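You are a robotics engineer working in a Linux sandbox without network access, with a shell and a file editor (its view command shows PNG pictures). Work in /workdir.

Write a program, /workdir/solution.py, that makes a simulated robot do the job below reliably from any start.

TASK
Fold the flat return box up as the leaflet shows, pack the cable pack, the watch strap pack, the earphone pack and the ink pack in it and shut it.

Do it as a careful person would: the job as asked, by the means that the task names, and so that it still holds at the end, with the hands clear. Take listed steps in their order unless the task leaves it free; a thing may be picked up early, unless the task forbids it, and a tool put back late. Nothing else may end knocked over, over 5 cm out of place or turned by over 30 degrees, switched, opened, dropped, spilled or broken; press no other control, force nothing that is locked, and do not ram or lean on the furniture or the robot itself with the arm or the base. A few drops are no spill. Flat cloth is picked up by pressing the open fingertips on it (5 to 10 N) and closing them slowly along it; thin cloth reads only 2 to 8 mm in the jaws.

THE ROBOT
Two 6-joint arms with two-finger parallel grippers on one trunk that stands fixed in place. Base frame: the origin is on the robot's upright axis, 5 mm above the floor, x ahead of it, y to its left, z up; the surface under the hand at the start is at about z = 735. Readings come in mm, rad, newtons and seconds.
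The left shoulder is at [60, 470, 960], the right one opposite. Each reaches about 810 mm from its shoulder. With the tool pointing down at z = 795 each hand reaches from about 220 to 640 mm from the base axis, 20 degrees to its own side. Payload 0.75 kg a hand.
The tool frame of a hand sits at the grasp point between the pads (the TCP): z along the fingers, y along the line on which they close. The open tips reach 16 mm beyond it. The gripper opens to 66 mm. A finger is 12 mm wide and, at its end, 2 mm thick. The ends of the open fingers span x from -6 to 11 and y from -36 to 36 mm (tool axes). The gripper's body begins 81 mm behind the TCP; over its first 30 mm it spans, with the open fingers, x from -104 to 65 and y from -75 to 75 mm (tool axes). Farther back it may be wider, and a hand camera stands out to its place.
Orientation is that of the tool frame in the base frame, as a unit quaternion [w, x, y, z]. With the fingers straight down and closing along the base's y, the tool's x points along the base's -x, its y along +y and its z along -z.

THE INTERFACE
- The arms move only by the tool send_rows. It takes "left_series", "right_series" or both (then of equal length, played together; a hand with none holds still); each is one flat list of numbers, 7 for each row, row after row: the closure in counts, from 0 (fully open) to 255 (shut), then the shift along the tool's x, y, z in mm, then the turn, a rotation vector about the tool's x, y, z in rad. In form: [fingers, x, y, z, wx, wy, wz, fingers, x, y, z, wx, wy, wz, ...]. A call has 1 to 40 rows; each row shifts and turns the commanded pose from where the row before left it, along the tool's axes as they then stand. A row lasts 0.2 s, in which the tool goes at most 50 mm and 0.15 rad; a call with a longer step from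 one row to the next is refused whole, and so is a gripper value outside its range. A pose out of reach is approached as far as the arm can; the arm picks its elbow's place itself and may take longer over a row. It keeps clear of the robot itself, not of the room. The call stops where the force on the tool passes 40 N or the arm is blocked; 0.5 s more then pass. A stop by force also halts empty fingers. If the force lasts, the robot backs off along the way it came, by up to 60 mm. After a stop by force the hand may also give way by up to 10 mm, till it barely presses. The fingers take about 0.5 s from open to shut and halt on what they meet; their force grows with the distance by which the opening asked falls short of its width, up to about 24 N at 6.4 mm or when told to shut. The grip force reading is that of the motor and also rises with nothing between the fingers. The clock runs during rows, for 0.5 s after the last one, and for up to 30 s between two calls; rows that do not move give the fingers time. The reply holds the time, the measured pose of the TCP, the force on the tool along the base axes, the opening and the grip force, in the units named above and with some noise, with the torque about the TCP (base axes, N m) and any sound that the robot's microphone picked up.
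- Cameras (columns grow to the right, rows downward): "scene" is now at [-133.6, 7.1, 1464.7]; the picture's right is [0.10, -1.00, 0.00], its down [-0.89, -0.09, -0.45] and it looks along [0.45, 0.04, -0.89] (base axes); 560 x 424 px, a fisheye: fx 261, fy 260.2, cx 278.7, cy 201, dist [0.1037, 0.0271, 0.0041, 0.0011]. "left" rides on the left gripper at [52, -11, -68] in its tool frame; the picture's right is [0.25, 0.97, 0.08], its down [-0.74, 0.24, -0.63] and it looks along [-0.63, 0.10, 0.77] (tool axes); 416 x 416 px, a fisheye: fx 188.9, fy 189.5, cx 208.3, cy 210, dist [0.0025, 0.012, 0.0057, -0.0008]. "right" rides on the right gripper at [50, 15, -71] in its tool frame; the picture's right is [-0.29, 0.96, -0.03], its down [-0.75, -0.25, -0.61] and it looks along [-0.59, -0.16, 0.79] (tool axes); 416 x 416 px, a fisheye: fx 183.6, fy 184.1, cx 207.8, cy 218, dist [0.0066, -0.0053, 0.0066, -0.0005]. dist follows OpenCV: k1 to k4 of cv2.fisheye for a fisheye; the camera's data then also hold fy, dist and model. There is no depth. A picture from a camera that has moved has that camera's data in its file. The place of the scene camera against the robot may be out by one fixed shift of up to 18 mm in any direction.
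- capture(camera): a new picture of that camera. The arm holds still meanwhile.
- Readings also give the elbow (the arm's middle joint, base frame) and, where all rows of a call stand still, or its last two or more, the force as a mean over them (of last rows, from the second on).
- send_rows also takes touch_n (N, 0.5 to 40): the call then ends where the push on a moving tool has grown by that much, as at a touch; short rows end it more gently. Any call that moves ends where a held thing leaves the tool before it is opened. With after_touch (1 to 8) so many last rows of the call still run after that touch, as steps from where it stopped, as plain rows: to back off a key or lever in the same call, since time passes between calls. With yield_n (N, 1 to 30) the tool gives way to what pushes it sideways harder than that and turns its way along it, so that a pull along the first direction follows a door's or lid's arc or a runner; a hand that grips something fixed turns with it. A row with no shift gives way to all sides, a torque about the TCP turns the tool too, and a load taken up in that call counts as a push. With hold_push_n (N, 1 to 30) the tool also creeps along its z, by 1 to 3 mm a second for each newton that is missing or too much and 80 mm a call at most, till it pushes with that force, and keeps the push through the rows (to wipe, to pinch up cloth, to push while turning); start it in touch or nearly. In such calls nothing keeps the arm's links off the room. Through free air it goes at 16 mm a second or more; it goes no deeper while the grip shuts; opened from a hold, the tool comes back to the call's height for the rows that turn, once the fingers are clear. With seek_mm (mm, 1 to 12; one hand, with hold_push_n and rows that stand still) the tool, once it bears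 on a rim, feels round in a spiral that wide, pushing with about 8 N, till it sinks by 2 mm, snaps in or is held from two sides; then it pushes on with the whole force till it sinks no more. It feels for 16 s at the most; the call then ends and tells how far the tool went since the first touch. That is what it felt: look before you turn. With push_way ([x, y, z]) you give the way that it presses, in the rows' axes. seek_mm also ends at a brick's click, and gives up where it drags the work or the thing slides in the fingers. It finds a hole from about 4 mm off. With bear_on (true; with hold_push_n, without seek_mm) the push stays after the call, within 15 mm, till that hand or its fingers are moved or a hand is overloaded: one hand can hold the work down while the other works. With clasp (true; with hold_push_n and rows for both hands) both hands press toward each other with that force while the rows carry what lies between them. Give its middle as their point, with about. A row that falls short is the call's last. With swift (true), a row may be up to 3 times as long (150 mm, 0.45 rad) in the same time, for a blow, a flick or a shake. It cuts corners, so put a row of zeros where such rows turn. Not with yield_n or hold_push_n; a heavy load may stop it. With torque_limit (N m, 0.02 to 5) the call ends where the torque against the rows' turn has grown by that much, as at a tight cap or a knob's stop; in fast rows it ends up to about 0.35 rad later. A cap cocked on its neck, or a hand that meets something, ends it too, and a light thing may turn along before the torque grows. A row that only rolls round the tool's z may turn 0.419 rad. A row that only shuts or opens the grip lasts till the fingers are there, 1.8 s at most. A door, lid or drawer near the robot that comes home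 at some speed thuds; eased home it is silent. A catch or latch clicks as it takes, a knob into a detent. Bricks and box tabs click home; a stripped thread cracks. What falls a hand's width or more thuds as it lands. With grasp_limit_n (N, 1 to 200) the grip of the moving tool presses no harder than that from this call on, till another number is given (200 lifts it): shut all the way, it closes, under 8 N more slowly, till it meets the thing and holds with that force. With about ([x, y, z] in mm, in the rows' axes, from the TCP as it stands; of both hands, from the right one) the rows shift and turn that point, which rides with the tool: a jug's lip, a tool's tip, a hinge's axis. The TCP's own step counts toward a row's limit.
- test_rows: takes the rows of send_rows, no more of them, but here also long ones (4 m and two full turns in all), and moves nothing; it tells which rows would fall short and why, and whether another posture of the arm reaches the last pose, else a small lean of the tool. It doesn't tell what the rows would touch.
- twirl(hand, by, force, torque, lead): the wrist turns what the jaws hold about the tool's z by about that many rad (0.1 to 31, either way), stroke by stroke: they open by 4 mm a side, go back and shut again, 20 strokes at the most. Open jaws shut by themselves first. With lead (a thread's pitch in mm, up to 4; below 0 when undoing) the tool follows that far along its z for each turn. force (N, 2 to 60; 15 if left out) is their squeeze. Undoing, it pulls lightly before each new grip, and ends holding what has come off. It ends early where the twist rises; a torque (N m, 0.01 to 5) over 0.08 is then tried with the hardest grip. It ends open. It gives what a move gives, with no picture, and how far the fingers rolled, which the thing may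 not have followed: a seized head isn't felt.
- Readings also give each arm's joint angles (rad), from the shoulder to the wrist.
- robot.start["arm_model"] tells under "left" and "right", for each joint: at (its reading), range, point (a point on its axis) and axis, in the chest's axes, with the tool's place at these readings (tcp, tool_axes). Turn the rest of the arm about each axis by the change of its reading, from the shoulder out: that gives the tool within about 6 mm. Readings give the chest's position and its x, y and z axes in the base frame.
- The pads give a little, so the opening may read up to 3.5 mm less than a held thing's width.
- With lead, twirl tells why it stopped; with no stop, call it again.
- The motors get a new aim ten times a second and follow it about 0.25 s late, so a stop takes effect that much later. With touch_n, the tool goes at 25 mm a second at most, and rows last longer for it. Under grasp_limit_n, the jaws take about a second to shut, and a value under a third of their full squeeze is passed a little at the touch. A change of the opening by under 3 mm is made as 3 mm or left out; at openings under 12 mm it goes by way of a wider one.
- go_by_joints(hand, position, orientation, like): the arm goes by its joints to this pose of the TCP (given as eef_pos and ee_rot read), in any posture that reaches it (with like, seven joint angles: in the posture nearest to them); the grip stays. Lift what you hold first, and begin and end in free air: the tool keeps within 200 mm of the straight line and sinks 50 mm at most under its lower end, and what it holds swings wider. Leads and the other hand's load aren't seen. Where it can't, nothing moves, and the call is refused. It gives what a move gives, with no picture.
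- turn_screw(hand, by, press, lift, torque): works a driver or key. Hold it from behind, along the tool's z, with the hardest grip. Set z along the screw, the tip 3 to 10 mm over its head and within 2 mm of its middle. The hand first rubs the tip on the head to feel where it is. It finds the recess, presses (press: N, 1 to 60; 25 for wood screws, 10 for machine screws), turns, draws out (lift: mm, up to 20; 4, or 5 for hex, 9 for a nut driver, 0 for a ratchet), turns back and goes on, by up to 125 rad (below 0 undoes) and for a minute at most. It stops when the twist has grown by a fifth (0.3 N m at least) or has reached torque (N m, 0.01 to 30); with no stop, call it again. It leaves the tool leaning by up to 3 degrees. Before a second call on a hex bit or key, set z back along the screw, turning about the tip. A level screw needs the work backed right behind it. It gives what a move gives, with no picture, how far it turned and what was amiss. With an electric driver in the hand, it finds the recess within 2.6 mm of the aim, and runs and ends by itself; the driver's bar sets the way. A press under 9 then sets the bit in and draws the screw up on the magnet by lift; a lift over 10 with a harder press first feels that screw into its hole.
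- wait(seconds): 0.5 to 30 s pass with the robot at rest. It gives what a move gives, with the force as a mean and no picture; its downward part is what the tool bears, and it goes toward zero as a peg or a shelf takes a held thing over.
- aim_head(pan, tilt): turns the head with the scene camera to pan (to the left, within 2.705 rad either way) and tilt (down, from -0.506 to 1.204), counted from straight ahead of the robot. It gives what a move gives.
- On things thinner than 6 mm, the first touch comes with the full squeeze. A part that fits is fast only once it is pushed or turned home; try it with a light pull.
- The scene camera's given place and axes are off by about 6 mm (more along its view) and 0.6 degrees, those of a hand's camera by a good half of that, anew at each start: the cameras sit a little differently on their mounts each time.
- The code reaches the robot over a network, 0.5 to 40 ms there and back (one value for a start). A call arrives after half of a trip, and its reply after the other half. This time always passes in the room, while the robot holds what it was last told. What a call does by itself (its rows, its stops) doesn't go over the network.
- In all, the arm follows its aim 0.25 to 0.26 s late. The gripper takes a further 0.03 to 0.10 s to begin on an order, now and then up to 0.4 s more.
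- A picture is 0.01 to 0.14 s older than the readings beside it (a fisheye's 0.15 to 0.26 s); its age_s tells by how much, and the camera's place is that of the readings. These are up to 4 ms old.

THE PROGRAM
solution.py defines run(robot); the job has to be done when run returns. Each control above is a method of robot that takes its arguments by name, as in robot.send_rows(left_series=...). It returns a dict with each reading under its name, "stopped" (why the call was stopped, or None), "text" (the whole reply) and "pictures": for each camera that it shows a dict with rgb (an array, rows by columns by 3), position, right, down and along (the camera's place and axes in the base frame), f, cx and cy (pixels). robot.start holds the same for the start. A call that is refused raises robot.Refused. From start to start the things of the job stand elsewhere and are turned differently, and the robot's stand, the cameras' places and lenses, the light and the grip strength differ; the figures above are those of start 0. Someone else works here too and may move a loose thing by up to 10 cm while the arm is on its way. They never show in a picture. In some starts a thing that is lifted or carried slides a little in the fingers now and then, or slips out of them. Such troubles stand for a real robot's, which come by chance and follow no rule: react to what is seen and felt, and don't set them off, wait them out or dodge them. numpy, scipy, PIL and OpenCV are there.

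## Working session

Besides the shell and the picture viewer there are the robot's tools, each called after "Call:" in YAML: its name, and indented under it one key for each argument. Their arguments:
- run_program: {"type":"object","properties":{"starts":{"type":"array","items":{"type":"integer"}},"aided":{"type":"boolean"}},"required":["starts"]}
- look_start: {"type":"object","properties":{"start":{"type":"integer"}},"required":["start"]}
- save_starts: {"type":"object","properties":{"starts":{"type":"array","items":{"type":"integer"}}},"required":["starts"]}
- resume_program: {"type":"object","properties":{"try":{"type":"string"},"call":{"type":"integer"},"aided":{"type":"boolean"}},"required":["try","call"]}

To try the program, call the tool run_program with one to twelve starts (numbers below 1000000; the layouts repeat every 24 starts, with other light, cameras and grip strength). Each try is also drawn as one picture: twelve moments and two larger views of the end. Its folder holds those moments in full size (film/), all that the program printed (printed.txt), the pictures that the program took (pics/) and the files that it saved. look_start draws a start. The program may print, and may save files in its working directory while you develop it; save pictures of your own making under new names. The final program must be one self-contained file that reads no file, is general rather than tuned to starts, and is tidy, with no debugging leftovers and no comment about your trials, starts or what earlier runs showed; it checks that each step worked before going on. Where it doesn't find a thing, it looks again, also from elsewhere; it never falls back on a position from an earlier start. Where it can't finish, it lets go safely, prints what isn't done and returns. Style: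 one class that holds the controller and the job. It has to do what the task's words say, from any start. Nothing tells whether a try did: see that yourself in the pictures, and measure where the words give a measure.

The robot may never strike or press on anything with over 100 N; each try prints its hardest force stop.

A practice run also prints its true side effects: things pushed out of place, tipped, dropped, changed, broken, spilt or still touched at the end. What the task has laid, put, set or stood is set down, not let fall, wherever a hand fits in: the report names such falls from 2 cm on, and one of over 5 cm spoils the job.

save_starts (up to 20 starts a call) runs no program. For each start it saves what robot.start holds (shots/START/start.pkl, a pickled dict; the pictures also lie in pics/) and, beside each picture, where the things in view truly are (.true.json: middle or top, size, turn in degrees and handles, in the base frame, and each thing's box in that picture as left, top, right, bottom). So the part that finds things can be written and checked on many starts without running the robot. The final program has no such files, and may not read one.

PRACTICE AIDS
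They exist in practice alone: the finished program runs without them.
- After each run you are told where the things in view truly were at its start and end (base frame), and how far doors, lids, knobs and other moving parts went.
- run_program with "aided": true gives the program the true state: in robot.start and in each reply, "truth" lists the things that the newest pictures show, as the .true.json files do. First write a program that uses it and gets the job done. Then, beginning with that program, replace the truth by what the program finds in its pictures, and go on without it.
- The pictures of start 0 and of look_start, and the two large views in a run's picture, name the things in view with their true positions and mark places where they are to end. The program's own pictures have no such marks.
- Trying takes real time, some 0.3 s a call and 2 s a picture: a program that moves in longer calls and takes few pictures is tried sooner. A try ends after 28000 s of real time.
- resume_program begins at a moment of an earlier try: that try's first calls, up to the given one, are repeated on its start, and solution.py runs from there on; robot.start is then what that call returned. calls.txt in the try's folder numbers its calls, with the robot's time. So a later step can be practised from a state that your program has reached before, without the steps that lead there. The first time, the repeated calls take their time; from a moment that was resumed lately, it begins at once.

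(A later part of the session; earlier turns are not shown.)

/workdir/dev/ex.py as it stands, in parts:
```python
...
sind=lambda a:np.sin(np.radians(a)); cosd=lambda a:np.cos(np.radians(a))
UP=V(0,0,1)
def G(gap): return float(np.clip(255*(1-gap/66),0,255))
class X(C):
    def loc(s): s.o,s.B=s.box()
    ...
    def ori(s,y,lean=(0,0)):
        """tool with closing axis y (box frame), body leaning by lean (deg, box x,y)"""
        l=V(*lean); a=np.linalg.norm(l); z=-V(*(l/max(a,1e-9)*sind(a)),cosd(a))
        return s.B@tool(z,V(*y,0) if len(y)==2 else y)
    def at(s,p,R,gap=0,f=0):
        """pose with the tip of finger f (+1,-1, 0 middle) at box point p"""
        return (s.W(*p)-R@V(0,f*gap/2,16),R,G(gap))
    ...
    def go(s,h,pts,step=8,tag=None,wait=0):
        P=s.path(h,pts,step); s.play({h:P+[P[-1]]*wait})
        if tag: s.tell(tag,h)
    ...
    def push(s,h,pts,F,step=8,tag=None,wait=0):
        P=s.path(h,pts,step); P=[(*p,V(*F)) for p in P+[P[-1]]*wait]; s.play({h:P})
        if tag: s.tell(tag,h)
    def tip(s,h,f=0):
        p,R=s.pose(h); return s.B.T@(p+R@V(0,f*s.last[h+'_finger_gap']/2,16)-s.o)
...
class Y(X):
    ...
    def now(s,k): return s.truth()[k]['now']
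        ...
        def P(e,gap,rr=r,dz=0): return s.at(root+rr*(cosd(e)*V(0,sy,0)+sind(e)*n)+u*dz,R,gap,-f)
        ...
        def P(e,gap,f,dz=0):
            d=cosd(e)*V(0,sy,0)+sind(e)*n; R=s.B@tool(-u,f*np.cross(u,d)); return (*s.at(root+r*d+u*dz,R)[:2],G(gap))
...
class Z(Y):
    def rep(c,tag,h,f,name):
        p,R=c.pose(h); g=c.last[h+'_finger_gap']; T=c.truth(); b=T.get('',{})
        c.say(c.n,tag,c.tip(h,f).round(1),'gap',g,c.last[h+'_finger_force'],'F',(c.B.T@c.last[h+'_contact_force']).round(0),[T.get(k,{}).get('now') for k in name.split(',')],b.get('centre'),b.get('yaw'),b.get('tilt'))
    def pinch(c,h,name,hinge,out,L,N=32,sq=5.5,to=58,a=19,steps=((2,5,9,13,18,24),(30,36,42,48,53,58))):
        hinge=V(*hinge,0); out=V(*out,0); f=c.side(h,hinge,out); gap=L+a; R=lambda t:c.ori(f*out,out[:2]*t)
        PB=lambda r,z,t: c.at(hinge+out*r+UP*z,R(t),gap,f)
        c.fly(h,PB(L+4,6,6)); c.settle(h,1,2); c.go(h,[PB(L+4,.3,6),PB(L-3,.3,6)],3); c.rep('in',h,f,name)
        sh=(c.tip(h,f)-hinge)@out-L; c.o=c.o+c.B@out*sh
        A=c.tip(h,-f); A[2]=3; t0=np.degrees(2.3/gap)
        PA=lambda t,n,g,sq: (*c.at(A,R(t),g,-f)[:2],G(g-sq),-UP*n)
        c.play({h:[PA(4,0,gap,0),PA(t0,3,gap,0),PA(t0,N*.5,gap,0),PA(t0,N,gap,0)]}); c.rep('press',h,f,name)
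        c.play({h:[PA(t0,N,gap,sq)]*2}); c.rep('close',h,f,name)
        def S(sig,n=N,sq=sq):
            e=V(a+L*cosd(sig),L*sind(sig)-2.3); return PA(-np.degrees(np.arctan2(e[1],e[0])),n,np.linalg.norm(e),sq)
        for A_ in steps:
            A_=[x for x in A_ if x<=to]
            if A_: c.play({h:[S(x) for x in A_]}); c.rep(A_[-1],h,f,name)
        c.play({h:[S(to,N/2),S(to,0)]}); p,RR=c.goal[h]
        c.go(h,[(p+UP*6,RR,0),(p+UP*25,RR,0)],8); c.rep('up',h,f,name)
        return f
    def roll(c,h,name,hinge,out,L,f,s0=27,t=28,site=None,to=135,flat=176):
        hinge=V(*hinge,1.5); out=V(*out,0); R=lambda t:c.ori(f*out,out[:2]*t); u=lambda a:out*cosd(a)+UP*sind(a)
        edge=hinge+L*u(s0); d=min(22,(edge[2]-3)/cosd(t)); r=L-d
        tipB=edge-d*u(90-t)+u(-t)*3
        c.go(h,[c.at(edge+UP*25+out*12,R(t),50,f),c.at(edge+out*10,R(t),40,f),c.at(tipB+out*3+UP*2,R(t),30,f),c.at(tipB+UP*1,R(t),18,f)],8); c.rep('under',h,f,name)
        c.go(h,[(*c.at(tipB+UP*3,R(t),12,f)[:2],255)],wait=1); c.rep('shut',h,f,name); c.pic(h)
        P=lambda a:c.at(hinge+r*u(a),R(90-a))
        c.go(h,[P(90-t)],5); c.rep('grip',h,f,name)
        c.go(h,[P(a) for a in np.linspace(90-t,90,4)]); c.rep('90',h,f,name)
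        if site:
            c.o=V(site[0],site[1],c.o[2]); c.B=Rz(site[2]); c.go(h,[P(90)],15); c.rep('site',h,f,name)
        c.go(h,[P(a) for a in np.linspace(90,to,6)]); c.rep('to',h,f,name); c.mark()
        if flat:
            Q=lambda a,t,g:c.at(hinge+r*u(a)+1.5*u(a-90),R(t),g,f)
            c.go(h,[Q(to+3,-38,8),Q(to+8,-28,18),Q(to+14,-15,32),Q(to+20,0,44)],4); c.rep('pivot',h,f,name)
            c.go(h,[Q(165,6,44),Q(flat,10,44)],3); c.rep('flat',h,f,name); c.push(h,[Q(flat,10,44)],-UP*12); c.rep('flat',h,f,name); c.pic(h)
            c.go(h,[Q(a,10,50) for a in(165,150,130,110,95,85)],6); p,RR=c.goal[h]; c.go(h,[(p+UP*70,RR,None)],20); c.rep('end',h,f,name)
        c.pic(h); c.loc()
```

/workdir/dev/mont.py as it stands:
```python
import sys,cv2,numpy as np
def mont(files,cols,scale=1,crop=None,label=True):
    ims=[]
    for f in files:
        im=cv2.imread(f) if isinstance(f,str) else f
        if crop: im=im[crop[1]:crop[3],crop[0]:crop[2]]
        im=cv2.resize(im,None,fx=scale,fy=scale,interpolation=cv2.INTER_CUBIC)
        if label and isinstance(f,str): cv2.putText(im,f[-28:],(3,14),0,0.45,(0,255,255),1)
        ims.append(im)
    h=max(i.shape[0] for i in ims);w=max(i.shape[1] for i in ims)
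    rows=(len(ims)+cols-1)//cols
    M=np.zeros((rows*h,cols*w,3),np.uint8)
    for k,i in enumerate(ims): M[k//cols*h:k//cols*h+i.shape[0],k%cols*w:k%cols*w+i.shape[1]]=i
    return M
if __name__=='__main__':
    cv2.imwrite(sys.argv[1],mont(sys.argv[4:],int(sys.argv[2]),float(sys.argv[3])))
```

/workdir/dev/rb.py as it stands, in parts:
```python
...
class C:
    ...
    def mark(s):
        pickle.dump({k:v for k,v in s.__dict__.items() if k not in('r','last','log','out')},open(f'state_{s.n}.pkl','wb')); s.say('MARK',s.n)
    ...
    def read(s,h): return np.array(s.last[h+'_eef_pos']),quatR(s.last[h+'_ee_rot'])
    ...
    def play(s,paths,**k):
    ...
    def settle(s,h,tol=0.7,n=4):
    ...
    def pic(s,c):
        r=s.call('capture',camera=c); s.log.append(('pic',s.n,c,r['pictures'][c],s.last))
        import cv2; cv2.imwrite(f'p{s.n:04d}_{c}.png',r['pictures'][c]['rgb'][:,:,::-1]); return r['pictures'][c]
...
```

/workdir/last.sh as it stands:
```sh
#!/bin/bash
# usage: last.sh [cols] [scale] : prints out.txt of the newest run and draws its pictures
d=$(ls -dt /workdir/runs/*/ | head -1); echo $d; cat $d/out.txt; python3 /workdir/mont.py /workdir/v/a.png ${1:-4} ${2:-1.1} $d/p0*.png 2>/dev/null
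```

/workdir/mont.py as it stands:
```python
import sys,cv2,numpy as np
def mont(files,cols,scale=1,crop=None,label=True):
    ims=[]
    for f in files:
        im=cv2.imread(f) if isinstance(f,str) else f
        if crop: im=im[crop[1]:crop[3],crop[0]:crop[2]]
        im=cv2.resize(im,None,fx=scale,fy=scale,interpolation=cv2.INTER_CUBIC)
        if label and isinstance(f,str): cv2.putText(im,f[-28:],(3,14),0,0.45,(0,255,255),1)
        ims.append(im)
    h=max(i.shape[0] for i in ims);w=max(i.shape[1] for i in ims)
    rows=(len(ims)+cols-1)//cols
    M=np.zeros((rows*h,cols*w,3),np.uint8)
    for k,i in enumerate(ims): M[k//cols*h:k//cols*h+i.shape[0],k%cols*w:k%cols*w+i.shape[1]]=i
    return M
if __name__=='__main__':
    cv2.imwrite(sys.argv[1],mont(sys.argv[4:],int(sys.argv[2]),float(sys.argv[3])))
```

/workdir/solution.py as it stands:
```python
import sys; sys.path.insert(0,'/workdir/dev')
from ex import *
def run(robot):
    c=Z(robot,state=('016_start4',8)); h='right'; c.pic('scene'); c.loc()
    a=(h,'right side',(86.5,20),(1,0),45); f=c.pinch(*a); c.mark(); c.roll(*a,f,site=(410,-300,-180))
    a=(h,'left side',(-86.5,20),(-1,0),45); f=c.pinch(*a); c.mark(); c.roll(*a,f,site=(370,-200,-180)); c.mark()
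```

```bash
cd /workdir && python3 - <<'E'
s=open('dev/ex.py').read()
a=s.index("        PA=lambda t,n,g,sq:"); b=s.index("    def roll(c,h")
s=s[:a]+'''        PA=lambda t,n,g,shut: (*c.at(A,R(t),g,-f)[:2],255 if shut else G(g),-UP*n)
        c.play({h:[PA(4,0,gap,0),PA(t0,3,gap,0),PA(t0,8,gap,0),PA(t0,14,gap,0)]}); c.rep('press',h,f,name)
        A[2]=c.tip(h,-f)[2]
        c.play({h:[PA(t0,N,gap,0),PA(t0,N,gap-1,1)]},grasp_limit_n=sq); c.rep('close',h,f,name)
        def S(sig,n=N,more=0):
            e=V(a+L*cosd(sig),L*sind(sig)-2.3); return PA(-np.degrees(np.arctan2(e[1],e[0])),n,np.linalg.norm(e)+more-1,not more)
        for A_ in steps:
            A_=[x for x in A_ if x<=to]
            if A_: c.play({h:[S(x) for x in A_]}); c.rep(A_[-1],h,f,name)
        c.play({h:[S(x,N*.8) for x in np.linspace(to,30,5)[1:]]}); c.rep('back',h,f,name)
        c.play({h:[S(25,12,2),S(20,12,5),S(14,12,5),S(8,10,5),S(4,5,5),S(4,0,5)]},grasp_limit_n=200); c.rep('open',h,f,name)
        return f
'''+s[b:]
s=s.replace("N=32,sq=5.5,to=58,a=19,steps=((2,5,9,13,18,24),(30,36,42,48,53,58))","N=28,sq=13,to=54,a=10,steps=((2,5,9,13,18,24),(30,36),(42,48),(54,))")
s=s.replace("c.at(edge+UP*25+out*12,R(t),50,f),c.at(edge+out*10,R(t),40,f),c.at(tipB+out*3+UP*2,R(t),30,f)","c.at(hinge+out*(L+3)+UP*3,R(5),L+14,f),c.at(tipB+out*3+UP*2,R(t),L+5,f)")
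open('dev/ex.py','w').write(s)
s=open('solution.py').read().replace("c.mark(); c.roll(*a,f,site=(410","c.mark(); assert c.now(a[1])>15; c.roll(*a,f,s0=23,site=(410").replace("c.roll(*a,f,site","assert c.now(a[1])>15; c.roll(*a,f,s0=23,site"); open('solution.py','w').write(s)
E
```

```text
(no output)
```

Call:
resume_program:
  try: "016_start4"
  call: 8
  aided: true

```text
start 4: the program crashed; ended at 79 s after 39 calls; force stops 0; side effects: the hand isn't clear of flat box; picture: runs/038_start4/film.png
truly, at the start (base frame, mm): flat return box middle [315.0, -120.0, 736.0], turned -89.0 degrees; cable pack middle [302.0, 94.0, 747.0], turned -144.0 degrees; flat return box inside top [317.0, -120.0, 737.0], turned -89.0 degrees; watch strap pack middle [304.0, 173.0, 747.0], turned -143.0 degrees; earphone pack middle [401.0, 96.0, 748.0], turned 105.0 degrees; ink pack middle [413.0, 186.0, 748.0], turned 105.0 degrees; flat return box back wall middle [407.0, -119.0, 736.0], turned to -0.0 degrees (shut 90.0, open 0.0); flat return box right side middle [317.0, -229.0, 736.0], turned to 0.0 degrees (shut 90.0, open 0.0); flat return box front wall middle [223.0, -121.0, 736.0], turned to -0.0 degrees (shut 90.0, open 0.0); flat return box left side middle [314.0, -11.0, 736.0], turned to 0.0 degrees (shut 90.0, open 0.0); flat return box wall top middle [198.0, -122.0, 736.0], turned to -0.0 degrees (shut 90.0, open 0.0); flat return box right back ear middle [408.0, -227.0, 736.0], turned to 0.0 degrees (shut 90.0, open 0.0); flat return box right front ear middle [223.0, -230.0, 736.0], turned to -0.0 degrees (shut 90.0, open 0.0); flat return box left back ear middle [405.0, -10.0, 736.0], turned to 0.0 degrees (shut 90.0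, open 0.0); flat return box inner wall middle [172.0, -122.0, 736.0], turned to 0.0 degrees (shut 90.0, open 0.0); flat return box left front ear middle [219.0, -12.0, 736.0], turned to -0.0 degrees (shut 90.0, open 0.0)
truly, at the end (base frame, mm): flat return box middle [325.0, -94.0, 736.0], turned -92.0 degrees; cable pack middle [302.0, 97.0, 747.0], turned -144.0 degrees; flat return box inside top [326.0, -94.0, 737.0], turned -92.0 degrees; watch strap pack middle [305.0, 176.0, 747.0], turned -144.0 degrees; earphone pack middle [402.0, 99.0, 748.0], turned 104.0 degrees; ink pack middle [413.0, 188.0, 748.0], turned 105.0 degrees; flat return box left side middle [328.0, 15.0, 738.0], turned to 4.2 degrees (shut 90.0, open 0.0); flat return box left back ear middle [419.0, 12.0, 738.0], turned to 0.4 degrees (shut 90.0, open 0.0); flat return box left front ear middle [233.0, 17.0, 738.0], turned to 0.7 degrees (shut 90.0, open 0.0); goods tray middle [359.0, 137.0, 740.0], turned 91.0 degrees; flat return box back wall middle [416.0, -96.0, 736.0], turned to -0.0 degrees (shut 90.0, open 0.0); flat return box left lid wing middle [508.0, 0.0, 736.0], turned to 0.3 degrees (shut 90.0, open 0.0); flat return box front wall middle [233.0, -92.0, 736.0], turned to 0.5 degrees (shut 90.0, open 0.0); flat return box wall top middle [207.0, -91.0, 736.0], turned to 0.2 degrees (shut 90.0, open 0.0); flat return box lid middle [503.0, -99.0, 736.0], turned to -0.0 degrees (shut 90.0, open 0.0); flat return box inner wall middle [182.0, -90.0, 737.0], turned to 0.1 degrees (shut 90.0, open 0.0)
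truly, parts that move: flat return box back wall turns from 90 (shut) to 0 (open) degrees: -0 at the start, -0.1 to -0 on the way, -0 at the end; flat return box right side turns from 90 (shut) to 0 (open) degrees: 0 at the start, 0 to 46.2 on the way, 20.8 at the end; flat return box front wall turns from 90 (shut) to 0 (open) degrees: -0 at the start, -0 to 0.8 on the way, 0.5 at the end; flat return box left side turns from 90 (shut) to 0 (open) degrees: 0 at the start, 0 to 4.2 on the way, 4.2 at the end; flat return box wall top turns from 90 (shut) to 0 (open) degrees: -0 at the start, -0 to 0.2 on the way, 0.2 at the end; flat return box right back ear turns from 90 (shut) to 0 (open) degrees: 0 at the start, 0 to 0 on the way, -0 at the end; flat return box right front ear turns from 90 (shut) to 0 (open) degrees: -0 at the start, -0.1 to -0 on the way, -0.1 at the end; flat return box left back ear turns from 90 (shut) to 0 (open) degrees: 0 at the start, 0 to 0.4 on the way, 0.4 at the end
Traceback (most recent call last):
  File "solution.py", line 6, in run
    a=(h,'left side',(-86.5,20),(-1,0),45); f=c.pinch(*a); c.mark(); assert c.now(a[1])>15; c.roll(*a,f,s0=23,site=(370,-200,-180)); c.mark()
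                                                                            ^^^^^^^^^^^^^^
AssertionError
```

```bash
cd /workdir && rm $(ls -dt runs/*/ | head -1)/p0*scene.png; ./last.sh 3 1 | sed 's/lbe.*//' | head -60
```

```text
/workdir/runs/038_start4/
13 in [128.   20.9   0.5] gap 54.9 0.2 F [ 3. -2.  2.] [-0.0] [316.0, -117.0, 736.0] -89.0 0
14 press [133.   21.   -0.6] gap 55.2 0.3 F [ 1. -2. 14.] [0.0] [316.0, -116.0, 736.0] -89.0 0
15 close [131.4  21.1  -0.2] gap 52.9 12.1 F [ 3. -3. 26.] [-0.0] [316.0, -117.0, 736.0] -89.0 0
16 24 [127.6  21.3  17.5] gap 51.5 10.6 F [ 6. -3. 28.] [23.1] [316.0, -116.0, 736.0] -89.0 0
17 36 [123.5  21.4  25.1] gap 50.4 10.0 F [ 6. -3. 29.] [34.5] [316.0, -116.0, 736.0] -89.0 0
18 48 [118.8  21.3  30.5] gap 45.6 10.4 F [ 8. -1. 31.] [43.6] [316.0, -116.0, 736.0] -89.0 0
19 54 [117.5  21.2  32. ] gap 42.8 10.6 F [ 9. -1. 31.] [46.2] [315.0, -116.0, 736.0] -89.0 0
20 back [126.9  21.3  18.7] gap 41.7 11.1 F [ 4.  2. 17.] [24.6] [315.0, -116.0, 736.0] -89.0 0
21 open [137.   22.8   3.8] gap 59.9 0.2 F [-2.  2. -3.] [15.8] [316.0, -108.0, 736.0] -90.0 0
MARK 21
22 under [121.5  20.5   4.2] gap 18.2 0.6 F [-2.  1.  1.] [17.0] [317.0, -100.0, 736.0] -91.0 0
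23 shut [116.4  20.3  10.1] gap 5.3 32.9 F [-2.  2. -0.] [17.0] [316.0, -105.0, 736.0] -90.0 0
25 grip [100.7  21.6  25.3] gap 3.1 32.9 F [ 0.  0. -3.] [34.3] [315.0, -95.0, 737.0] -89.0 1
26 90 [91.1 23.5 28.2] gap 3.6 33.0 F [ 4. -2.  2.] [40.8] [318.0, -87.0, 736.0] -90.0 0
   >> stopped in row 5 (right hand): the held thing left the tool; the commanded pose is now the measured one
27 site [ 76.6 -67.1  29.2] gap 0.0 25.4 F [-1.  1. -1.] [20.8] [322.0, -90.0, 736.0] -94.0 0
28 to [66.4 21.4 18.8] gap 0.0 25.3 F [3. 1. 1.] [20.8] [322.0, -90.0, 736.0] -94.0 0
MARK 28
29 pivot [61.2 20.6 14.3] gap 44.2 0.0 F [-4. -2. -2.] [20.8] [322.0, -90.0, 736.0] -94.0 0
30 flat [58.2 19.7  5.3] gap 44.2 0.1 F [-4. -1. -2.] [20.8] [322.0, -90.0, 736.0] -94.0 0
31 flat [63.3 22.   2.9] gap 44.2 0.0 F [-2. -1.  0.] [20.8] [322.0, -90.0, 736.0] -94.0 0
34 end [89.8 20.5 99.5] gap 50.4 0.0 F [ 1. -0. -2.] [20.8] [322.0, -90.0, 736.0] -94.0 0
39 in [-129.9   21.4   -0.7] gap 55.2 0.3 F [-9.  4. -1.] [0.3] [322.0, -91.0, 736.0] -94.0 0
40 press [-132.1   21.7   -0.3] gap 55.2 0.1 F [-7.  3. 13.] [0.3] [322.0, -92.0, 736.0] -94.0 0
41 close [-130.4   21.7   -0.5] gap 53.8 12.5 F [-7.  2. 24.] [0.4] [322.0, -92.0, 736.0] -94.0 0
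42 24 [-108.4   21.3   11.4] gap 33.6 0.0 F [ 3. -1. 28.] [3.5] [322.0, -93.0, 736.0] -94.0 0
43 36 [-88.7  21.8   7.5] gap 11.8 0.1 F [ 6. -1. 26.] [3.5] [323.0, -91.0, 736.0] -93.0 0
44 48 [-80.5  22.2   2.3] gap 0.0 25.3 F [ 0.  3. 16.] [3.5] [323.0, -89.0, 736.0] -93.0 0
45 54 [-80.2  22.    2.6] gap 0.0 25.3 F [-6.  3. 10.] [3.5] [323.0, -89.0, 736.0] -93.0 0
46 back [-84.9  24.    1.9] gap 0.0 25.7 F [12. -7. 23.] [4.2] [327.0, -85.0, 736.0] -92.0 0
47 open [-134.6   22.7    2.5] gap 58.0 0.0 F [ 5. -2.  1.] [4.2] [325.0, -94.0, 736.0] -92.0 0
MARK 47
```

```bash
cd /workdir && python3 - <<'E'
s=open('dev/ex.py').read()
a=s.index("        PA=lambda t,n,g,shut:"); b=s.index("        P=lambda a:c.at(hinge+r*u(a),R(90-a))")
s=s[:a]+'''        PA=lambda t,n,g,ask: (*c.at(A,R(t),g,-f)[:2],G(ask),-UP*n)
        c.play({h:[PA(4,0,gap,gap),PA(t0,3,gap,gap),PA(t0,8,gap,gap),PA(t0,14,gap,gap)]}); c.rep('press',h,f,name)
        A[2]=c.tip(h,-f)[2]
        c.play({h:[PA(t0,N,gap,gap),PA(t0,N,gap-1,gap-sq)]}); c.rep('close',h,f,name); ask=gap-sq
        if c.last[h+'_finger_gap']-ask<3.4: ask-=3; c.play({h:[PA(t0,N,gap-3,ask)]}); c.rep('close',h,f,name)
        A[:2]=c.tip(h,-f)[:2]; a=c.last[h+'_finger_gap']-L
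        def S(sig,n=N,more=0):
            e=V(a+L*cosd(sig),L*sind(sig)-2.3); g=np.linalg.norm(e)+more; return PA(-np.degrees(np.arctan2(e[1],e[0])),n,g,g if more else ask)
        for A_ in steps:
            A_=[x for x in A_ if x<=to]
            if A_: c.play({h:[S(x) for x in A_]}); c.rep(A_[-1],h,f,name)
        c.play({h:[S(to-4,14),S(to-8,8,3),S(to-12,4,6),S(to-12,0,6)]}); c.rep('open',h,f,name)
        return f
    def roll(c,h,name,hinge,out,L,f,s0=27,t=40,site=None,to=135,flat=176):
        hinge=V(*hinge,1.5); out=V(*out,0); R=lambda t:c.ori(f*out,out[:2]*t); u=lambda a:out*cosd(a)+UP*sind(a)
        edge=hinge+L*u(s0)+1.5*u(s0-90); d=min(22,(edge[2]-2)/cosd(t)); r=L-d
        tipB=edge-d*u(90-t); p,RR=c.goal[h]
        c.go(h,[(p+UP*8,RR,None),c.at(edge+UP*10+out*12,R(0),40,f),c.at(edge+out*8,R(t),22,f),c.at(tipB+out*10+UP*2,R(t),22,f)],8); c.rep('near',h,f,name); c.settle(h,1,2)
        c.go(h,[c.at(tipB+out*4,R(t),22,f),c.at(tipB-out*4,R(t),22,f)],4); c.rep('under',h,f,name)
        c.go(h,[(*c.goal[h],255)],wait=1); c.rep('shut',h,f,name); c.pic(h)
        c.o=c.o+c.B@out*((c.tip(h)+d*u(90-t)-edge)@out)
'''+s[b:]
s=s.replace("N=28,sq=13,to=54,a=10","N=26,sq=6,to=54,a=9")
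open('dev/ex.py','w').write(s)
s=open('solution.py').read().replace("s0=23","s0=21"); open('solution.py','w').write(s)
E
```

```text
(no output)
```

Call:
resume_program:
  try: "016_start4"
  call: 8
  aided: true

```text
start 4: the program crashed; ended at 85 s after 41 calls; force stops 0; side effects: flat box is still touched; picture: runs/039_start4/film.png
truly, at the start (base frame, mm): flat return box middle [315.0, -120.0, 736.0], turned -89.0 degrees; cable pack middle [302.0, 94.0, 747.0], turned -144.0 degrees; flat return box inside top [317.0, -120.0, 737.0], turned -89.0 degrees; watch strap pack middle [304.0, 173.0, 747.0], turned -143.0 degrees; earphone pack middle [401.0, 96.0, 748.0], turned 105.0 degrees; ink pack middle [413.0, 186.0, 748.0], turned 105.0 degrees; flat return box back wall middle [407.0, -119.0, 736.0], turned to -0.0 degrees (shut 90.0, open 0.0); flat return box right side middle [317.0, -229.0, 736.0], turned to 0.0 degrees (shut 90.0, open 0.0); flat return box front wall middle [223.0, -121.0, 736.0], turned to -0.0 degrees (shut 90.0, open 0.0); flat return box left side middle [314.0, -11.0, 736.0], turned to 0.0 degrees (shut 90.0, open 0.0); flat return box wall top middle [198.0, -122.0, 736.0], turned to -0.0 degrees (shut 90.0, open 0.0); flat return box right back ear middle [408.0, -227.0, 736.0], turned to 0.0 degrees (shut 90.0, open 0.0); flat return box right front ear middle [223.0, -230.0, 736.0], turned to -0.0 degrees (shut 90.0, open 0.0); flat return box left back ear middle [405.0, -10.0, 736.0], turned to 0.0 degrees (shut 90.0, open 0.0); flat return box inner wall middle [172.0, -122.0, 736.0], turned to 0.0 degrees (shut 90.0, open 0.0); flat return box left front ear middle [219.0, -12.0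, 736.0], turned to -0.0 degrees (shut 90.0, open 0.0)
truly, at the end (base frame, mm): flat return box middle [444.0, -301.0, 736.0], turned 180.0 degrees; cable pack middle [302.0, 94.0, 747.0], turned -144.0 degrees; flat return box inside top [444.0, -303.0, 737.0], turned 180.0 degrees; watch strap pack middle [304.0, 173.0, 747.0], turned -143.0 degrees; earphone pack middle [401.0, 96.0, 748.0], turned 105.0 degrees; ink pack middle [413.0, 186.0, 748.0], turned 105.0 degrees; flat return box left side middle [553.0, -301.0, 740.0], turned to 10.4 degrees (shut 90.0, open 0.0); flat return box left back ear middle [553.0, -392.0, 740.0], turned to 1.1 degrees (shut 90.0, open 0.0); flat return box back wall middle [444.0, -393.0, 736.0], turned to 0.0 degrees (shut 90.0, open 0.0); flat return box left front ear middle [553.0, -207.0, 740.0], turned to 0.0 degrees (shut 90.0, open 0.0); flat return box front wall middle [445.0, -209.0, 736.0], turned to 0.1 degrees (shut 90.0, open 0.0); flat return box left lid wing middle [543.0, -482.0, 736.0], turned to 0.0 degrees (shut 90.0, open 0.0); flat return box wall top middle [445.0, -183.0, 736.0], turned to -0.0 degrees (shut 90.0, open 0.0); flat return box lid middle [444.0, -479.0, 736.0], turned to -0.0 degrees (shut 90.0, open 0.0); flat return box right side middle [350.0, -301.0, 757.0], turned to 70.0 degrees (shut 90.0, open 0.0); flat return box inner wall middle [445.0, -158.0, 736.0], turned to 0.0 degrees (shut 90.0, open 0.0)
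truly, parts that move: flat return box back wall turns from 90 (shut) to 0 (open) degrees: -0 at the start, -0.2 to 2.1 on the way, 0 at the end; flat return box right side turns from 90 (shut) to 0 (open) degrees: 0 at the start, 0 to 132.9 on the way, 70 at the end; flat return box front wall turns from 90 (shut) to 0 (open) degrees: -0 at the start, -0 to 0.2 on the way, 0.1 at the end; flat return box left side turns from 90 (shut) to 0 (open) degrees: 0 at the start, 0 to 24.8 on the way, 10.4 at the end; flat return box wall top turns from 90 (shut) to 0 (open) degrees: -0 at the start, -0 to -0 on the way, -0 at the end; flat return box right back ear turns from 90 (shut) to 0 (open) degrees: 0 at the start, -0.2 to 0 on the way, -0.2 at the end; flat return box right front ear turns from 90 (shut) to 0 (open) degrees: -0 at the start, -0.2 to -0 on the way, -0.2 at the end; flat return box left back ear turns from 90 (shut) to 0 (open) degrees: 0 at the start, 0 to 1.9 on the way, 1.1 at the end
Traceback (most recent call last):
  File "solution.py", line 6, in run
    a=(h,'left side',(-86.5,20),(-1,0),45); f=c.pinch(*a); c.mark(); assert c.now(a[1])>15; c.roll(*a,f,s0=21,site=(370,-200,-180)); c.mark()
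                                                                            ^^^^^^^^^^^^^^
AssertionError
```

```bash
cd /workdir && rm $(ls -dt runs/*/ | head -1)/p0*scene.png; ./last.sh 3 1 | sed 's/lbe.*//' | head -60
```

```text
/workdir/runs/039_start4/
13 in [128.1  19.9  -0.5] gap 54.0 0.2 F [ 3. -2.  2.] [-0.0] [316.0, -117.0, 736.0] -89.0 0
14 press [131.8  19.6  -0.5] gap 53.8 0.0 F [ 1. -2. 14.] [0.0] [316.0, -117.0, 736.0] -89.0 0
15 close [131.2  19.7  -0.3] gap 52.6 16.3 F [ 3. -2. 24.] [-0.0] [316.0, -117.0, 736.0] -89.0 0
16 24 [127.6  19.7  17.8] gap 51.5 12.3 F [ 5. -3. 26.] [23.6] [316.0, -117.0, 736.0] -89.0 0
17 36 [123.3  19.7  25.9] gap 50.4 8.2 F [ 6. -1. 26.] [35.7] [316.0, -117.0, 736.0] -89.0 0
18 48 [116.8  19.7  33.2] gap 48.7 6.5 F [ 6. -1. 30.] [48.2] [316.0, -117.0, 736.0] -89.0 0
   >> stopped in row 1 (right hand): the held thing left the tool; the commanded pose is now the measured one
19 54 [116.   17.5  35.8] gap 46.5 0.0 F [ 0. -1.  8.] [18.2] [315.0, -112.0, 736.0] -90.0 0
20 open [124.1  21.6  33.3] gap 55.4 0.1 F [-3.  2. -0.] [18.2] [318.0, -106.0, 736.0] -89.0 0
MARK 20
21 near [123.1  19.6   2.3] gap 21.6 0.2 F [ 1. -2.  2.] [18.2] [318.0, -106.0, 736.0] -89.0 0
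24 under [114.2  19.8   2.6] gap 21.6 0.1 F [ 0. -2.  2.] [18.2] [318.0, -106.0, 736.0] -89.0 0
25 shut [108.1  20.1   8.1] gap 7.3 33.0 F [ 4. -4.  9.] [22.0] [318.0, -104.0, 736.0] -89.0 0
27 grip [107.5  21.3  23.5] gap 2.0 32.8 F [ 1. -0. -1.] [48.0] [319.0, -103.0, 736.0] -89.0 0
28 90 [84.8 24.1 33. ] gap 2.0 32.8 F [ 2. -3.  3.] [87.7] [323.0, -101.0, 736.0] -90.0 0
29 site [74.8 13.6 34.5] gap 2.0 33.0 F [-4. -3.  6.] [85.3] [425.0, -290.0, 738.0] -177.0 2
30 to [59.8 20.4 24.6] gap 1.7 32.9 F [ 0. -1. 10.] [132.9] [416.0, -302.0, 736.0] -179.0 0
MARK 30
31 pivot [58.4 18.8 15.7] gap 44.2 0.3 F [-3. -2. -2.] [85.2] [442.0, -300.0, 736.0] -180.0 0
32 flat [55.1 17.8  7.5] gap 44.0 0.1 F [-3. -1. -3.] [70.2] [449.0, -301.0, 736.0] 180.0 0
33 flat [59.6 18.8  5.2] gap 44.0 0.1 F [-1. -2.  0.] [70.2] [449.0, -301.0, 736.0] 180.0 0
36 end [86.7 20.4 98.4] gap 50.1 0.1 F [ 1.  0. -2.] [70.2] [449.0, -301.0, 736.0] 180.0 0
42 in [-128.5   21.4    1.1] gap 54.0 0.2 F [-7. -1. -2.] [0.0] [447.0, -301.0, 736.0] 180.0 0
43 press [-129.8   23.3   -0.6] gap 53.8 0.0 F [-8. -2. 10.] [0.2] [445.0, -301.0, 736.0] -180.0 0
44 close [-129.3   23.4   -0.4] gap 52.6 16.5 F [-7. -2. 23.] [0.4] [445.0, -301.0, 736.0] -180.0 0
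45 24 [-124.7   23.6   18.3] gap 51.2 12.5 F [-8. -1. 22.] [24.8] [445.0, -301.0, 736.0] 180.0 0
46 36 [-116.2   24.4   24.5] gap 45.6 0.1 F [-6. -2. 20.] [10.4] [445.0, -301.0, 736.0] 180.0 0
47 48 [-110.3   24.4   31.6] gap 45.4 0.0 F [-8. -2. 16.] [10.4] [444.0, -301.0, 736.0] 180.0 0
48 54 [-107.3   24.7   34.7] gap 45.1 0.1 F [-5. -1. 21.] [10.4] [444.0, -301.0, 736.0] 180.0 0
49 open [-121.7   22.3   34.6] gap 55.2 0.2 F [3. 2. 3.] [10.4] [444.0, -301.0, 736.0] 180.0 0
MARK 49
```

```bash
cd /workdir && python3 - <<'E'
s=open('dev/ex.py').read()
s=s.replace("G(ask),-UP*n)","G(ask),-UP*n-c.B@out*n*.22)")
s=s.replace("c.at(tipB-out*4,R(t),22,f)],4)","c.at(tipB-out*9,R(t),22,f)],4)")
s=s.replace("c.play({h:[S(to-4,14),S(to-8,8,3),S(to-12,4,6),S(to-12,0,6)]})","c.play({h:[S(to-7,22),S(to-14,18),S(to-21,14),S(to-26,10),S(to-26,6,4),S(to-26,0,4)]})")
s=s.replace("to=54,a=9","to=48,a=9").replace("(30,36),(42,48)","(28,32,36),(40,44,48)")
a=s.index("        P=lambda a:c.at(hinge+r*u(a),R(90-a))")
s=s[:a]+'''        P=lambda a,dz=0:c.at(hinge+r*u(a)+UP*dz,R(90-a))
        c.go(h,[P(90-t)],5); c.rep('grip',h,f,name)
        c.push(h,[P(a) for a in np.linspace(90-t,90,4)],-UP*2); c.rep('90',h,f,name); r=c.tip(h)[2]-1.5
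        if site:
            c.go(h,[P(90,2)]); c.o=V(site[0],site[1],c.o[2]); c.B=Rz(site[2]); c.go(h,[P(90,2)],15); c.rep('site',h,f,name)
        c.go(h,[P(a) for a in np.linspace(90,to,6)]); c.rep('to',h,f,name); c.mark()
        if flat:
            c.o=c.o+c.B@out*((c.tip(h)-hinge-r*u(to))@out)*0
            Q=lambda a,t,g:c.at(hinge+r*u(a)+1.5*u(a-90),R(t),g,f); g=L-r+9
            c.go(h,[Q(to+2,90-to+6,7),Q(to+6,-32,12),Q(to+12,-15,g),Q(to+18,0,g)],4); c.rep('pivot',h,f,name)
            c.go(h,[Q(168,8,g),Q(flat,14,g)],3); c.rep('flat',h,f,name); c.push(h,[Q(flat,14,g)],-UP*14); c.rep('flat',h,f,name); c.pic(h)
            c.go(h,[Q(a,10,g) for a in(165,150,130,110,95,85)],6); p,RR=c.goal[h]; c.go(h,[(p+UP*70,RR,None)],20); c.rep('end',h,f,name)
        c.pic(h); c.loc()
'''
s=s.replace("to=135,flat","to=141,flat")
open('dev/ex.py','w').write(s)
s=open('solution.py').read().replace("s0=21","s0=19"); open('solution.py','w').write(s)
E
```

```text
(no output)
```

Call:
resume_program:
  try: "016_start4"
  call: 8
  aided: true

```text
start 4: the program crashed; ended at 85 s after 41 calls; force stops 1, the hardest at 40 N; side effects: flat box is still touched; picture: runs/040_start4/film.png
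truly, at the start (base frame, mm): flat return box middle [315.0, -120.0, 736.0], turned -89.0 degrees; cable pack middle [302.0, 94.0, 747.0], turned -144.0 degrees; flat return box inside top [317.0, -120.0, 737.0], turned -89.0 degrees; watch strap pack middle [304.0, 173.0, 747.0], turned -143.0 degrees; earphone pack middle [401.0, 96.0, 748.0], turned 105.0 degrees; ink pack middle [413.0, 186.0, 748.0], turned 105.0 degrees; flat return box back wall middle [407.0, -119.0, 736.0], turned to -0.0 degrees (shut 90.0, open 0.0); flat return box right side middle [317.0, -229.0, 736.0], turned to 0.0 degrees (shut 90.0, open 0.0); flat return box front wall middle [223.0, -121.0, 736.0], turned to -0.0 degrees (shut 90.0, open 0.0); flat return box left side middle [314.0, -11.0, 736.0], turned to 0.0 degrees (shut 90.0, open 0.0); flat return box wall top middle [198.0, -122.0, 736.0], turned to -0.0 degrees (shut 90.0, open 0.0); flat return box right back ear middle [408.0, -227.0, 736.0], turned to 0.0 degrees (shut 90.0, open 0.0); flat return box right front ear middle [223.0, -230.0, 736.0], turned to -0.0 degrees (shut 90.0, open 0.0); flat return box left back ear middle [405.0, -10.0, 736.0], turned to 0.0 degrees (shut 90.0, open 0.0); flat return box inner wall middle [172.0, -122.0, 736.0], turned to 0.0 degrees (shut 90.0, open 0.0); flat return box left front ear middle [219.0, -12.0, 736.0], turned to -0.0 degrees (shut 90.0, open 0.0)
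truly, at the end (base frame, mm): flat return box middle [438.0, -302.0, 736.0], turned 179.0 degrees; cable pack middle [302.0, 94.0, 747.0], turned -144.0 degrees; flat return box inside top [438.0, -304.0, 737.0], turned 179.0 degrees; watch strap pack middle [304.0, 173.0, 747.0], turned -143.0 degrees; earphone pack middle [401.0, 96.0, 748.0], turned 105.0 degrees; ink pack middle [413.0, 186.0, 748.0], turned 105.0 degrees; flat return box left side middle [545.0, -304.0, 744.0], turned to 20.0 degrees (shut 90.0, open 0.0); flat return box left back ear middle [544.0, -395.0, 744.0], turned to 0.2 degrees (shut 90.0, open 0.0); flat return box left front ear middle [547.0, -210.0, 744.0], turned to -0.0 degrees (shut 90.0, open 0.0); flat return box back wall middle [436.0, -394.0, 736.0], turned to 0.0 degrees (shut 90.0, open 0.0); flat return box front wall middle [439.0, -211.0, 736.0], turned to 0.1 degrees (shut 90.0, open 0.0); flat return box left lid wing middle [533.0, -485.0, 736.0], turned to 0.1 degrees (shut 90.0, open 0.0); flat return box wall top middle [440.0, -185.0, 736.0], turned to 0.0 degrees (shut 90.0, open 0.0); flat return box lid middle [435.0, -481.0, 736.0], turned to -0.0 degrees (shut 90.0, open 0.0); flat return box inner wall middle [440.0, -159.0, 736.0], turned to 0.0 degrees (shut 90.0, open 0.0); flat return box right side middle [343.0, -301.0, 757.0], turned to 70.0 degrees (shut 90.0, open 0.0)
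truly, parts that move: flat return box back wall turns from 90 (shut) to 0 (open) degrees: -0 at the start, -0.1 to 0.2 on the way, 0 at the end; flat return box right side turns from 90 (shut) to 0 (open) degrees: 0 at the start, 0 to 138.5 on the way, 70 at the end; flat return box front wall turns from 90 (shut) to 0 (open) degrees: -0 at the start, -0.1 to 0.2 on the way, 0.1 at the end; flat return box left side turns from 90 (shut) to 0 (open) degrees: 0 at the start, 0 to 48.3 on the way, 20 at the end; flat return box wall top turns from 90 (shut) to 0 (open) degrees: -0 at the start, -0 to -0 on the way, 0 at the end; flat return box right back ear turns from 90 (shut) to 0 (open) degrees: 0 at the start, -2.5 to 0 on the way, -1.2 at the end; flat return box right front ear turns from 90 (shut) to 0 (open) degrees: -0 at the start, -2.5 to -0 on the way, -1.1 at the end; flat return box left back ear turns from 90 (shut) to 0 (open) degrees: 0 at the start, 0 to 0.2 on the way, 0.2 at the end
Traceback (most recent call last):
  File "solution.py", line 6, in run
    a=(h,'left side',(-86.5,20),(-1,0),45); f=c.pinch(*a); c.mark(); assert c.now(a[1])>15; c.roll(*a,f,s0=19,site=(370,-200,-180)); c.mark()
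                                                                                            ~~~~~~^^^^^^^^^^^^^^^^^^^^^^^^^^^^^^^^^
  File "/workdir/dev/ex.py", line 164, in roll
    c.go(h,[(p+UP*8,RR,None),c.at(edge+UP*10+out*12,R(0),40,f),c.at(edge+out*8,R(t),22,f),c.at(tipB+out*10+UP*2,R(t),22,f)],8); c.rep('near',h,f,name); c.settle(h,1,2)
    ~~~~^^^^^^^^^^^^^^^^^^^^^^^^^^^^^^^^^^^^^^^^^^^^^^^^^^^^^^^^^^^^^^^^^^^^^^^^^^^^^^^^^^^^^^^^^^^^^^^^^^^^^^^^^^^^^^^^^^^^^^
  File "/workdir/dev/ex.py", line 34, in go
    P=s.path(h,pts,step); s.play({h:P+[P[-1]]*wait})
                          ~~~~~~^^^^^^^^^^^^^^^^^^^^
  File "/workdir/dev/rb.py", line 42, in play
    s.call('send_rows',**{h+'_series':[float(x) for r in R[i:i+40] for x in r] for h,R in rows.items()},**k)
    ~~~~~~^^^^^^^^^^^^^^^^^^^^^^^^^^^^^^^^^^^^^^^^^^^^^^^^^^^^^^^^^^^^^^^^^^^^^^^^^^^^^^^^^^^^^^^^^^^^^^^^^^
  File "/workdir/dev/rb.py", line 19, in call
    r=getattr(s.r,name)(**k); s.n+=1
Refused: row 9 steps farther than a row can; nothing moved
```

```bash
cd /workdir && rm $(ls -dt runs/*/ | head -1)/p0*scene.png; ./last.sh 3 1 | sed 's/lbe.*//' | head -60
```

```text
/workdir/runs/040_start4/
13 in [127.8  20.    0.7] gap 54.0 0.2 F [ 3. -2.  2.] [-0.0] [315.0, -116.0, 736.0] -90.0 0
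14 press [130.4  19.4  -0.2] gap 53.8 0.0 F [ 3. -1.  9.] [0.2] [316.0, -115.0, 736.0] -90.0 0
15 close [129.9  19.6  -0.4] gap 52.6 16.3 F [ 7. -1. 23.] [-0.0] [316.0, -115.0, 736.0] -90.0 0
16 24 [125.6  19.5  17.9] gap 51.2 11.7 F [11. -3. 26.] [23.8] [316.0, -114.0, 736.0] -90.0 0
17 36 [121.1  19.6  25.7] gap 50.4 8.3 F [10. -1. 26.] [35.6] [316.0, -114.0, 736.0] -90.0 0
18 48 [114.5  19.5  33. ] gap 48.7 5.9 F [11. -1. 30.] [48.1] [316.0, -114.0, 736.0] -90.0 0
19 open [130.   21.3  18.8] gap 54.9 0.1 F [-3.  3. -2.] [21.5] [316.0, -111.0, 736.0] -90.0 0
MARK 19
20 near [124.9  19.6   5.9] gap 22.1 0.1 F [ 1. -2.  2.] [21.5] [316.0, -111.0, 736.0] -90.0 0
23 under [110.2  21.    2. ] gap 22.1 0.1 F [ 1. -2.  2.] [21.5] [316.0, -111.0, 736.0] -90.0 0
   >> stopped in row 1 (right hand): the force on the tool passed its limit at 40 N (the readings are from after the stop); the commanded pose is now the measured one
24 shut [103.4  22.4   9.6] gap 9.5 1.7 F [-0. -0.  1.] [26.2] [317.0, -106.0, 738.0] -90.0 1
26 grip [111.9  22.8  18.8] gap 2.0 33.3 F [ 1. -1. -2.] [48.5] [317.0, -106.0, 736.0] -89.0 0
27 90 [94.5 22.3 24.5] gap 2.0 33.3 F [ 2. -3.  3.] [89.9] [317.0, -104.0, 736.0] -90.0 0
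29 site [85.5 23.8 24.6] gap 2.0 33.0 F [-3. -1. -2.] [88.8] [413.0, -300.0, 736.0] -179.0 0
30 to [67.5 24.7 17.2] gap 2.0 32.9 F [ 2. -1.  8.] [138.5] [412.0, -302.0, 736.0] -180.0 0
MARK 30
31 pivot [63.7 25.6  9.3] gap 30.8 0.3 F [-3. -2. -2.] [73.5] [445.0, -303.0, 736.0] 179.0 0
32 flat [62.6 24.1  2.5] gap 30.8 0.1 F [-3. -1. -3.] [70.3] [445.0, -303.0, 736.0] 179.0 0
33 flat [67.1 27.1  0.5] gap 30.8 0.1 F [-0. -1.  0.] [70.3] [445.0, -303.0, 736.0] 179.0 0
36 end [87.2 25.6 91.8] gap 30.8 0.1 F [ 1.  0. -2.] [70.3] [445.0, -303.0, 736.0] 179.0 0
42 in [-128.    20.    -0.4] gap 53.8 0.2 F [-7. -1. -2.] [0.1] [442.0, -303.0, 736.0] 180.0 0
43 press [-130.4   21.7   -1.1] gap 53.8 0.0 F [-10.  -1.  11.] [0.4] [441.0, -304.0, 736.0] 180.0 0
44 close [-127.9   21.9   -0.9] gap 52.6 13.2 F [-8. -1. 19.] [0.6] [439.0, -303.0, 736.0] 179.0 0
45 24 [-121.1   23.    17.4] gap 50.4 7.3 F [-12.  -1.  25.] [24.4] [436.0, -303.0, 736.0] 179.0 0
46 36 [-116.8   22.6   25.7] gap 49.6 3.9 F [-8. -1. 25.] [36.3] [436.0, -303.0, 736.0] 179.0 0
47 48 [-110.    22.9   33.3] gap 48.2 0.0 F [-7. -0. 22.] [48.3] [436.0, -303.0, 736.0] 179.0 0
48 open [-128.3   19.6   17.7] gap 55.7 0.5 F [4. 2. 3.] [20.0] [438.0, -302.0, 736.0] 179.0 0
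MARK 48
unreachable right [ 573.01 -324.48  771.42] 138.6 [ 0.24  1.22  0.04  0.1   2.19 -1.33]
unreachable right [ 575.56 -324.51  770.47] 42.2 [ 0.23  1.22  0.04  0.11  2.13 -1.35]
unreachable right [ 578.11 -324.54  769.51] 102.9 [ 0.23  1.22  0.04  0.13  2.2  -1.35]
unreachable right [ 580.66 -324.57  768.56] 128.7 [ 0.22  1.22  0.04  0.15  2.22 -1.35]
unreachable right [ 576.32 -324.52  763.19] 127.7 [ 0.22  1.22  0.04  0.15  2.22 -1.35]
unreachable right [ 571.98 -324.47  757.83] 125.4 [ 0.22  1.22  0.04  0.16  2.22 -1.34]
```

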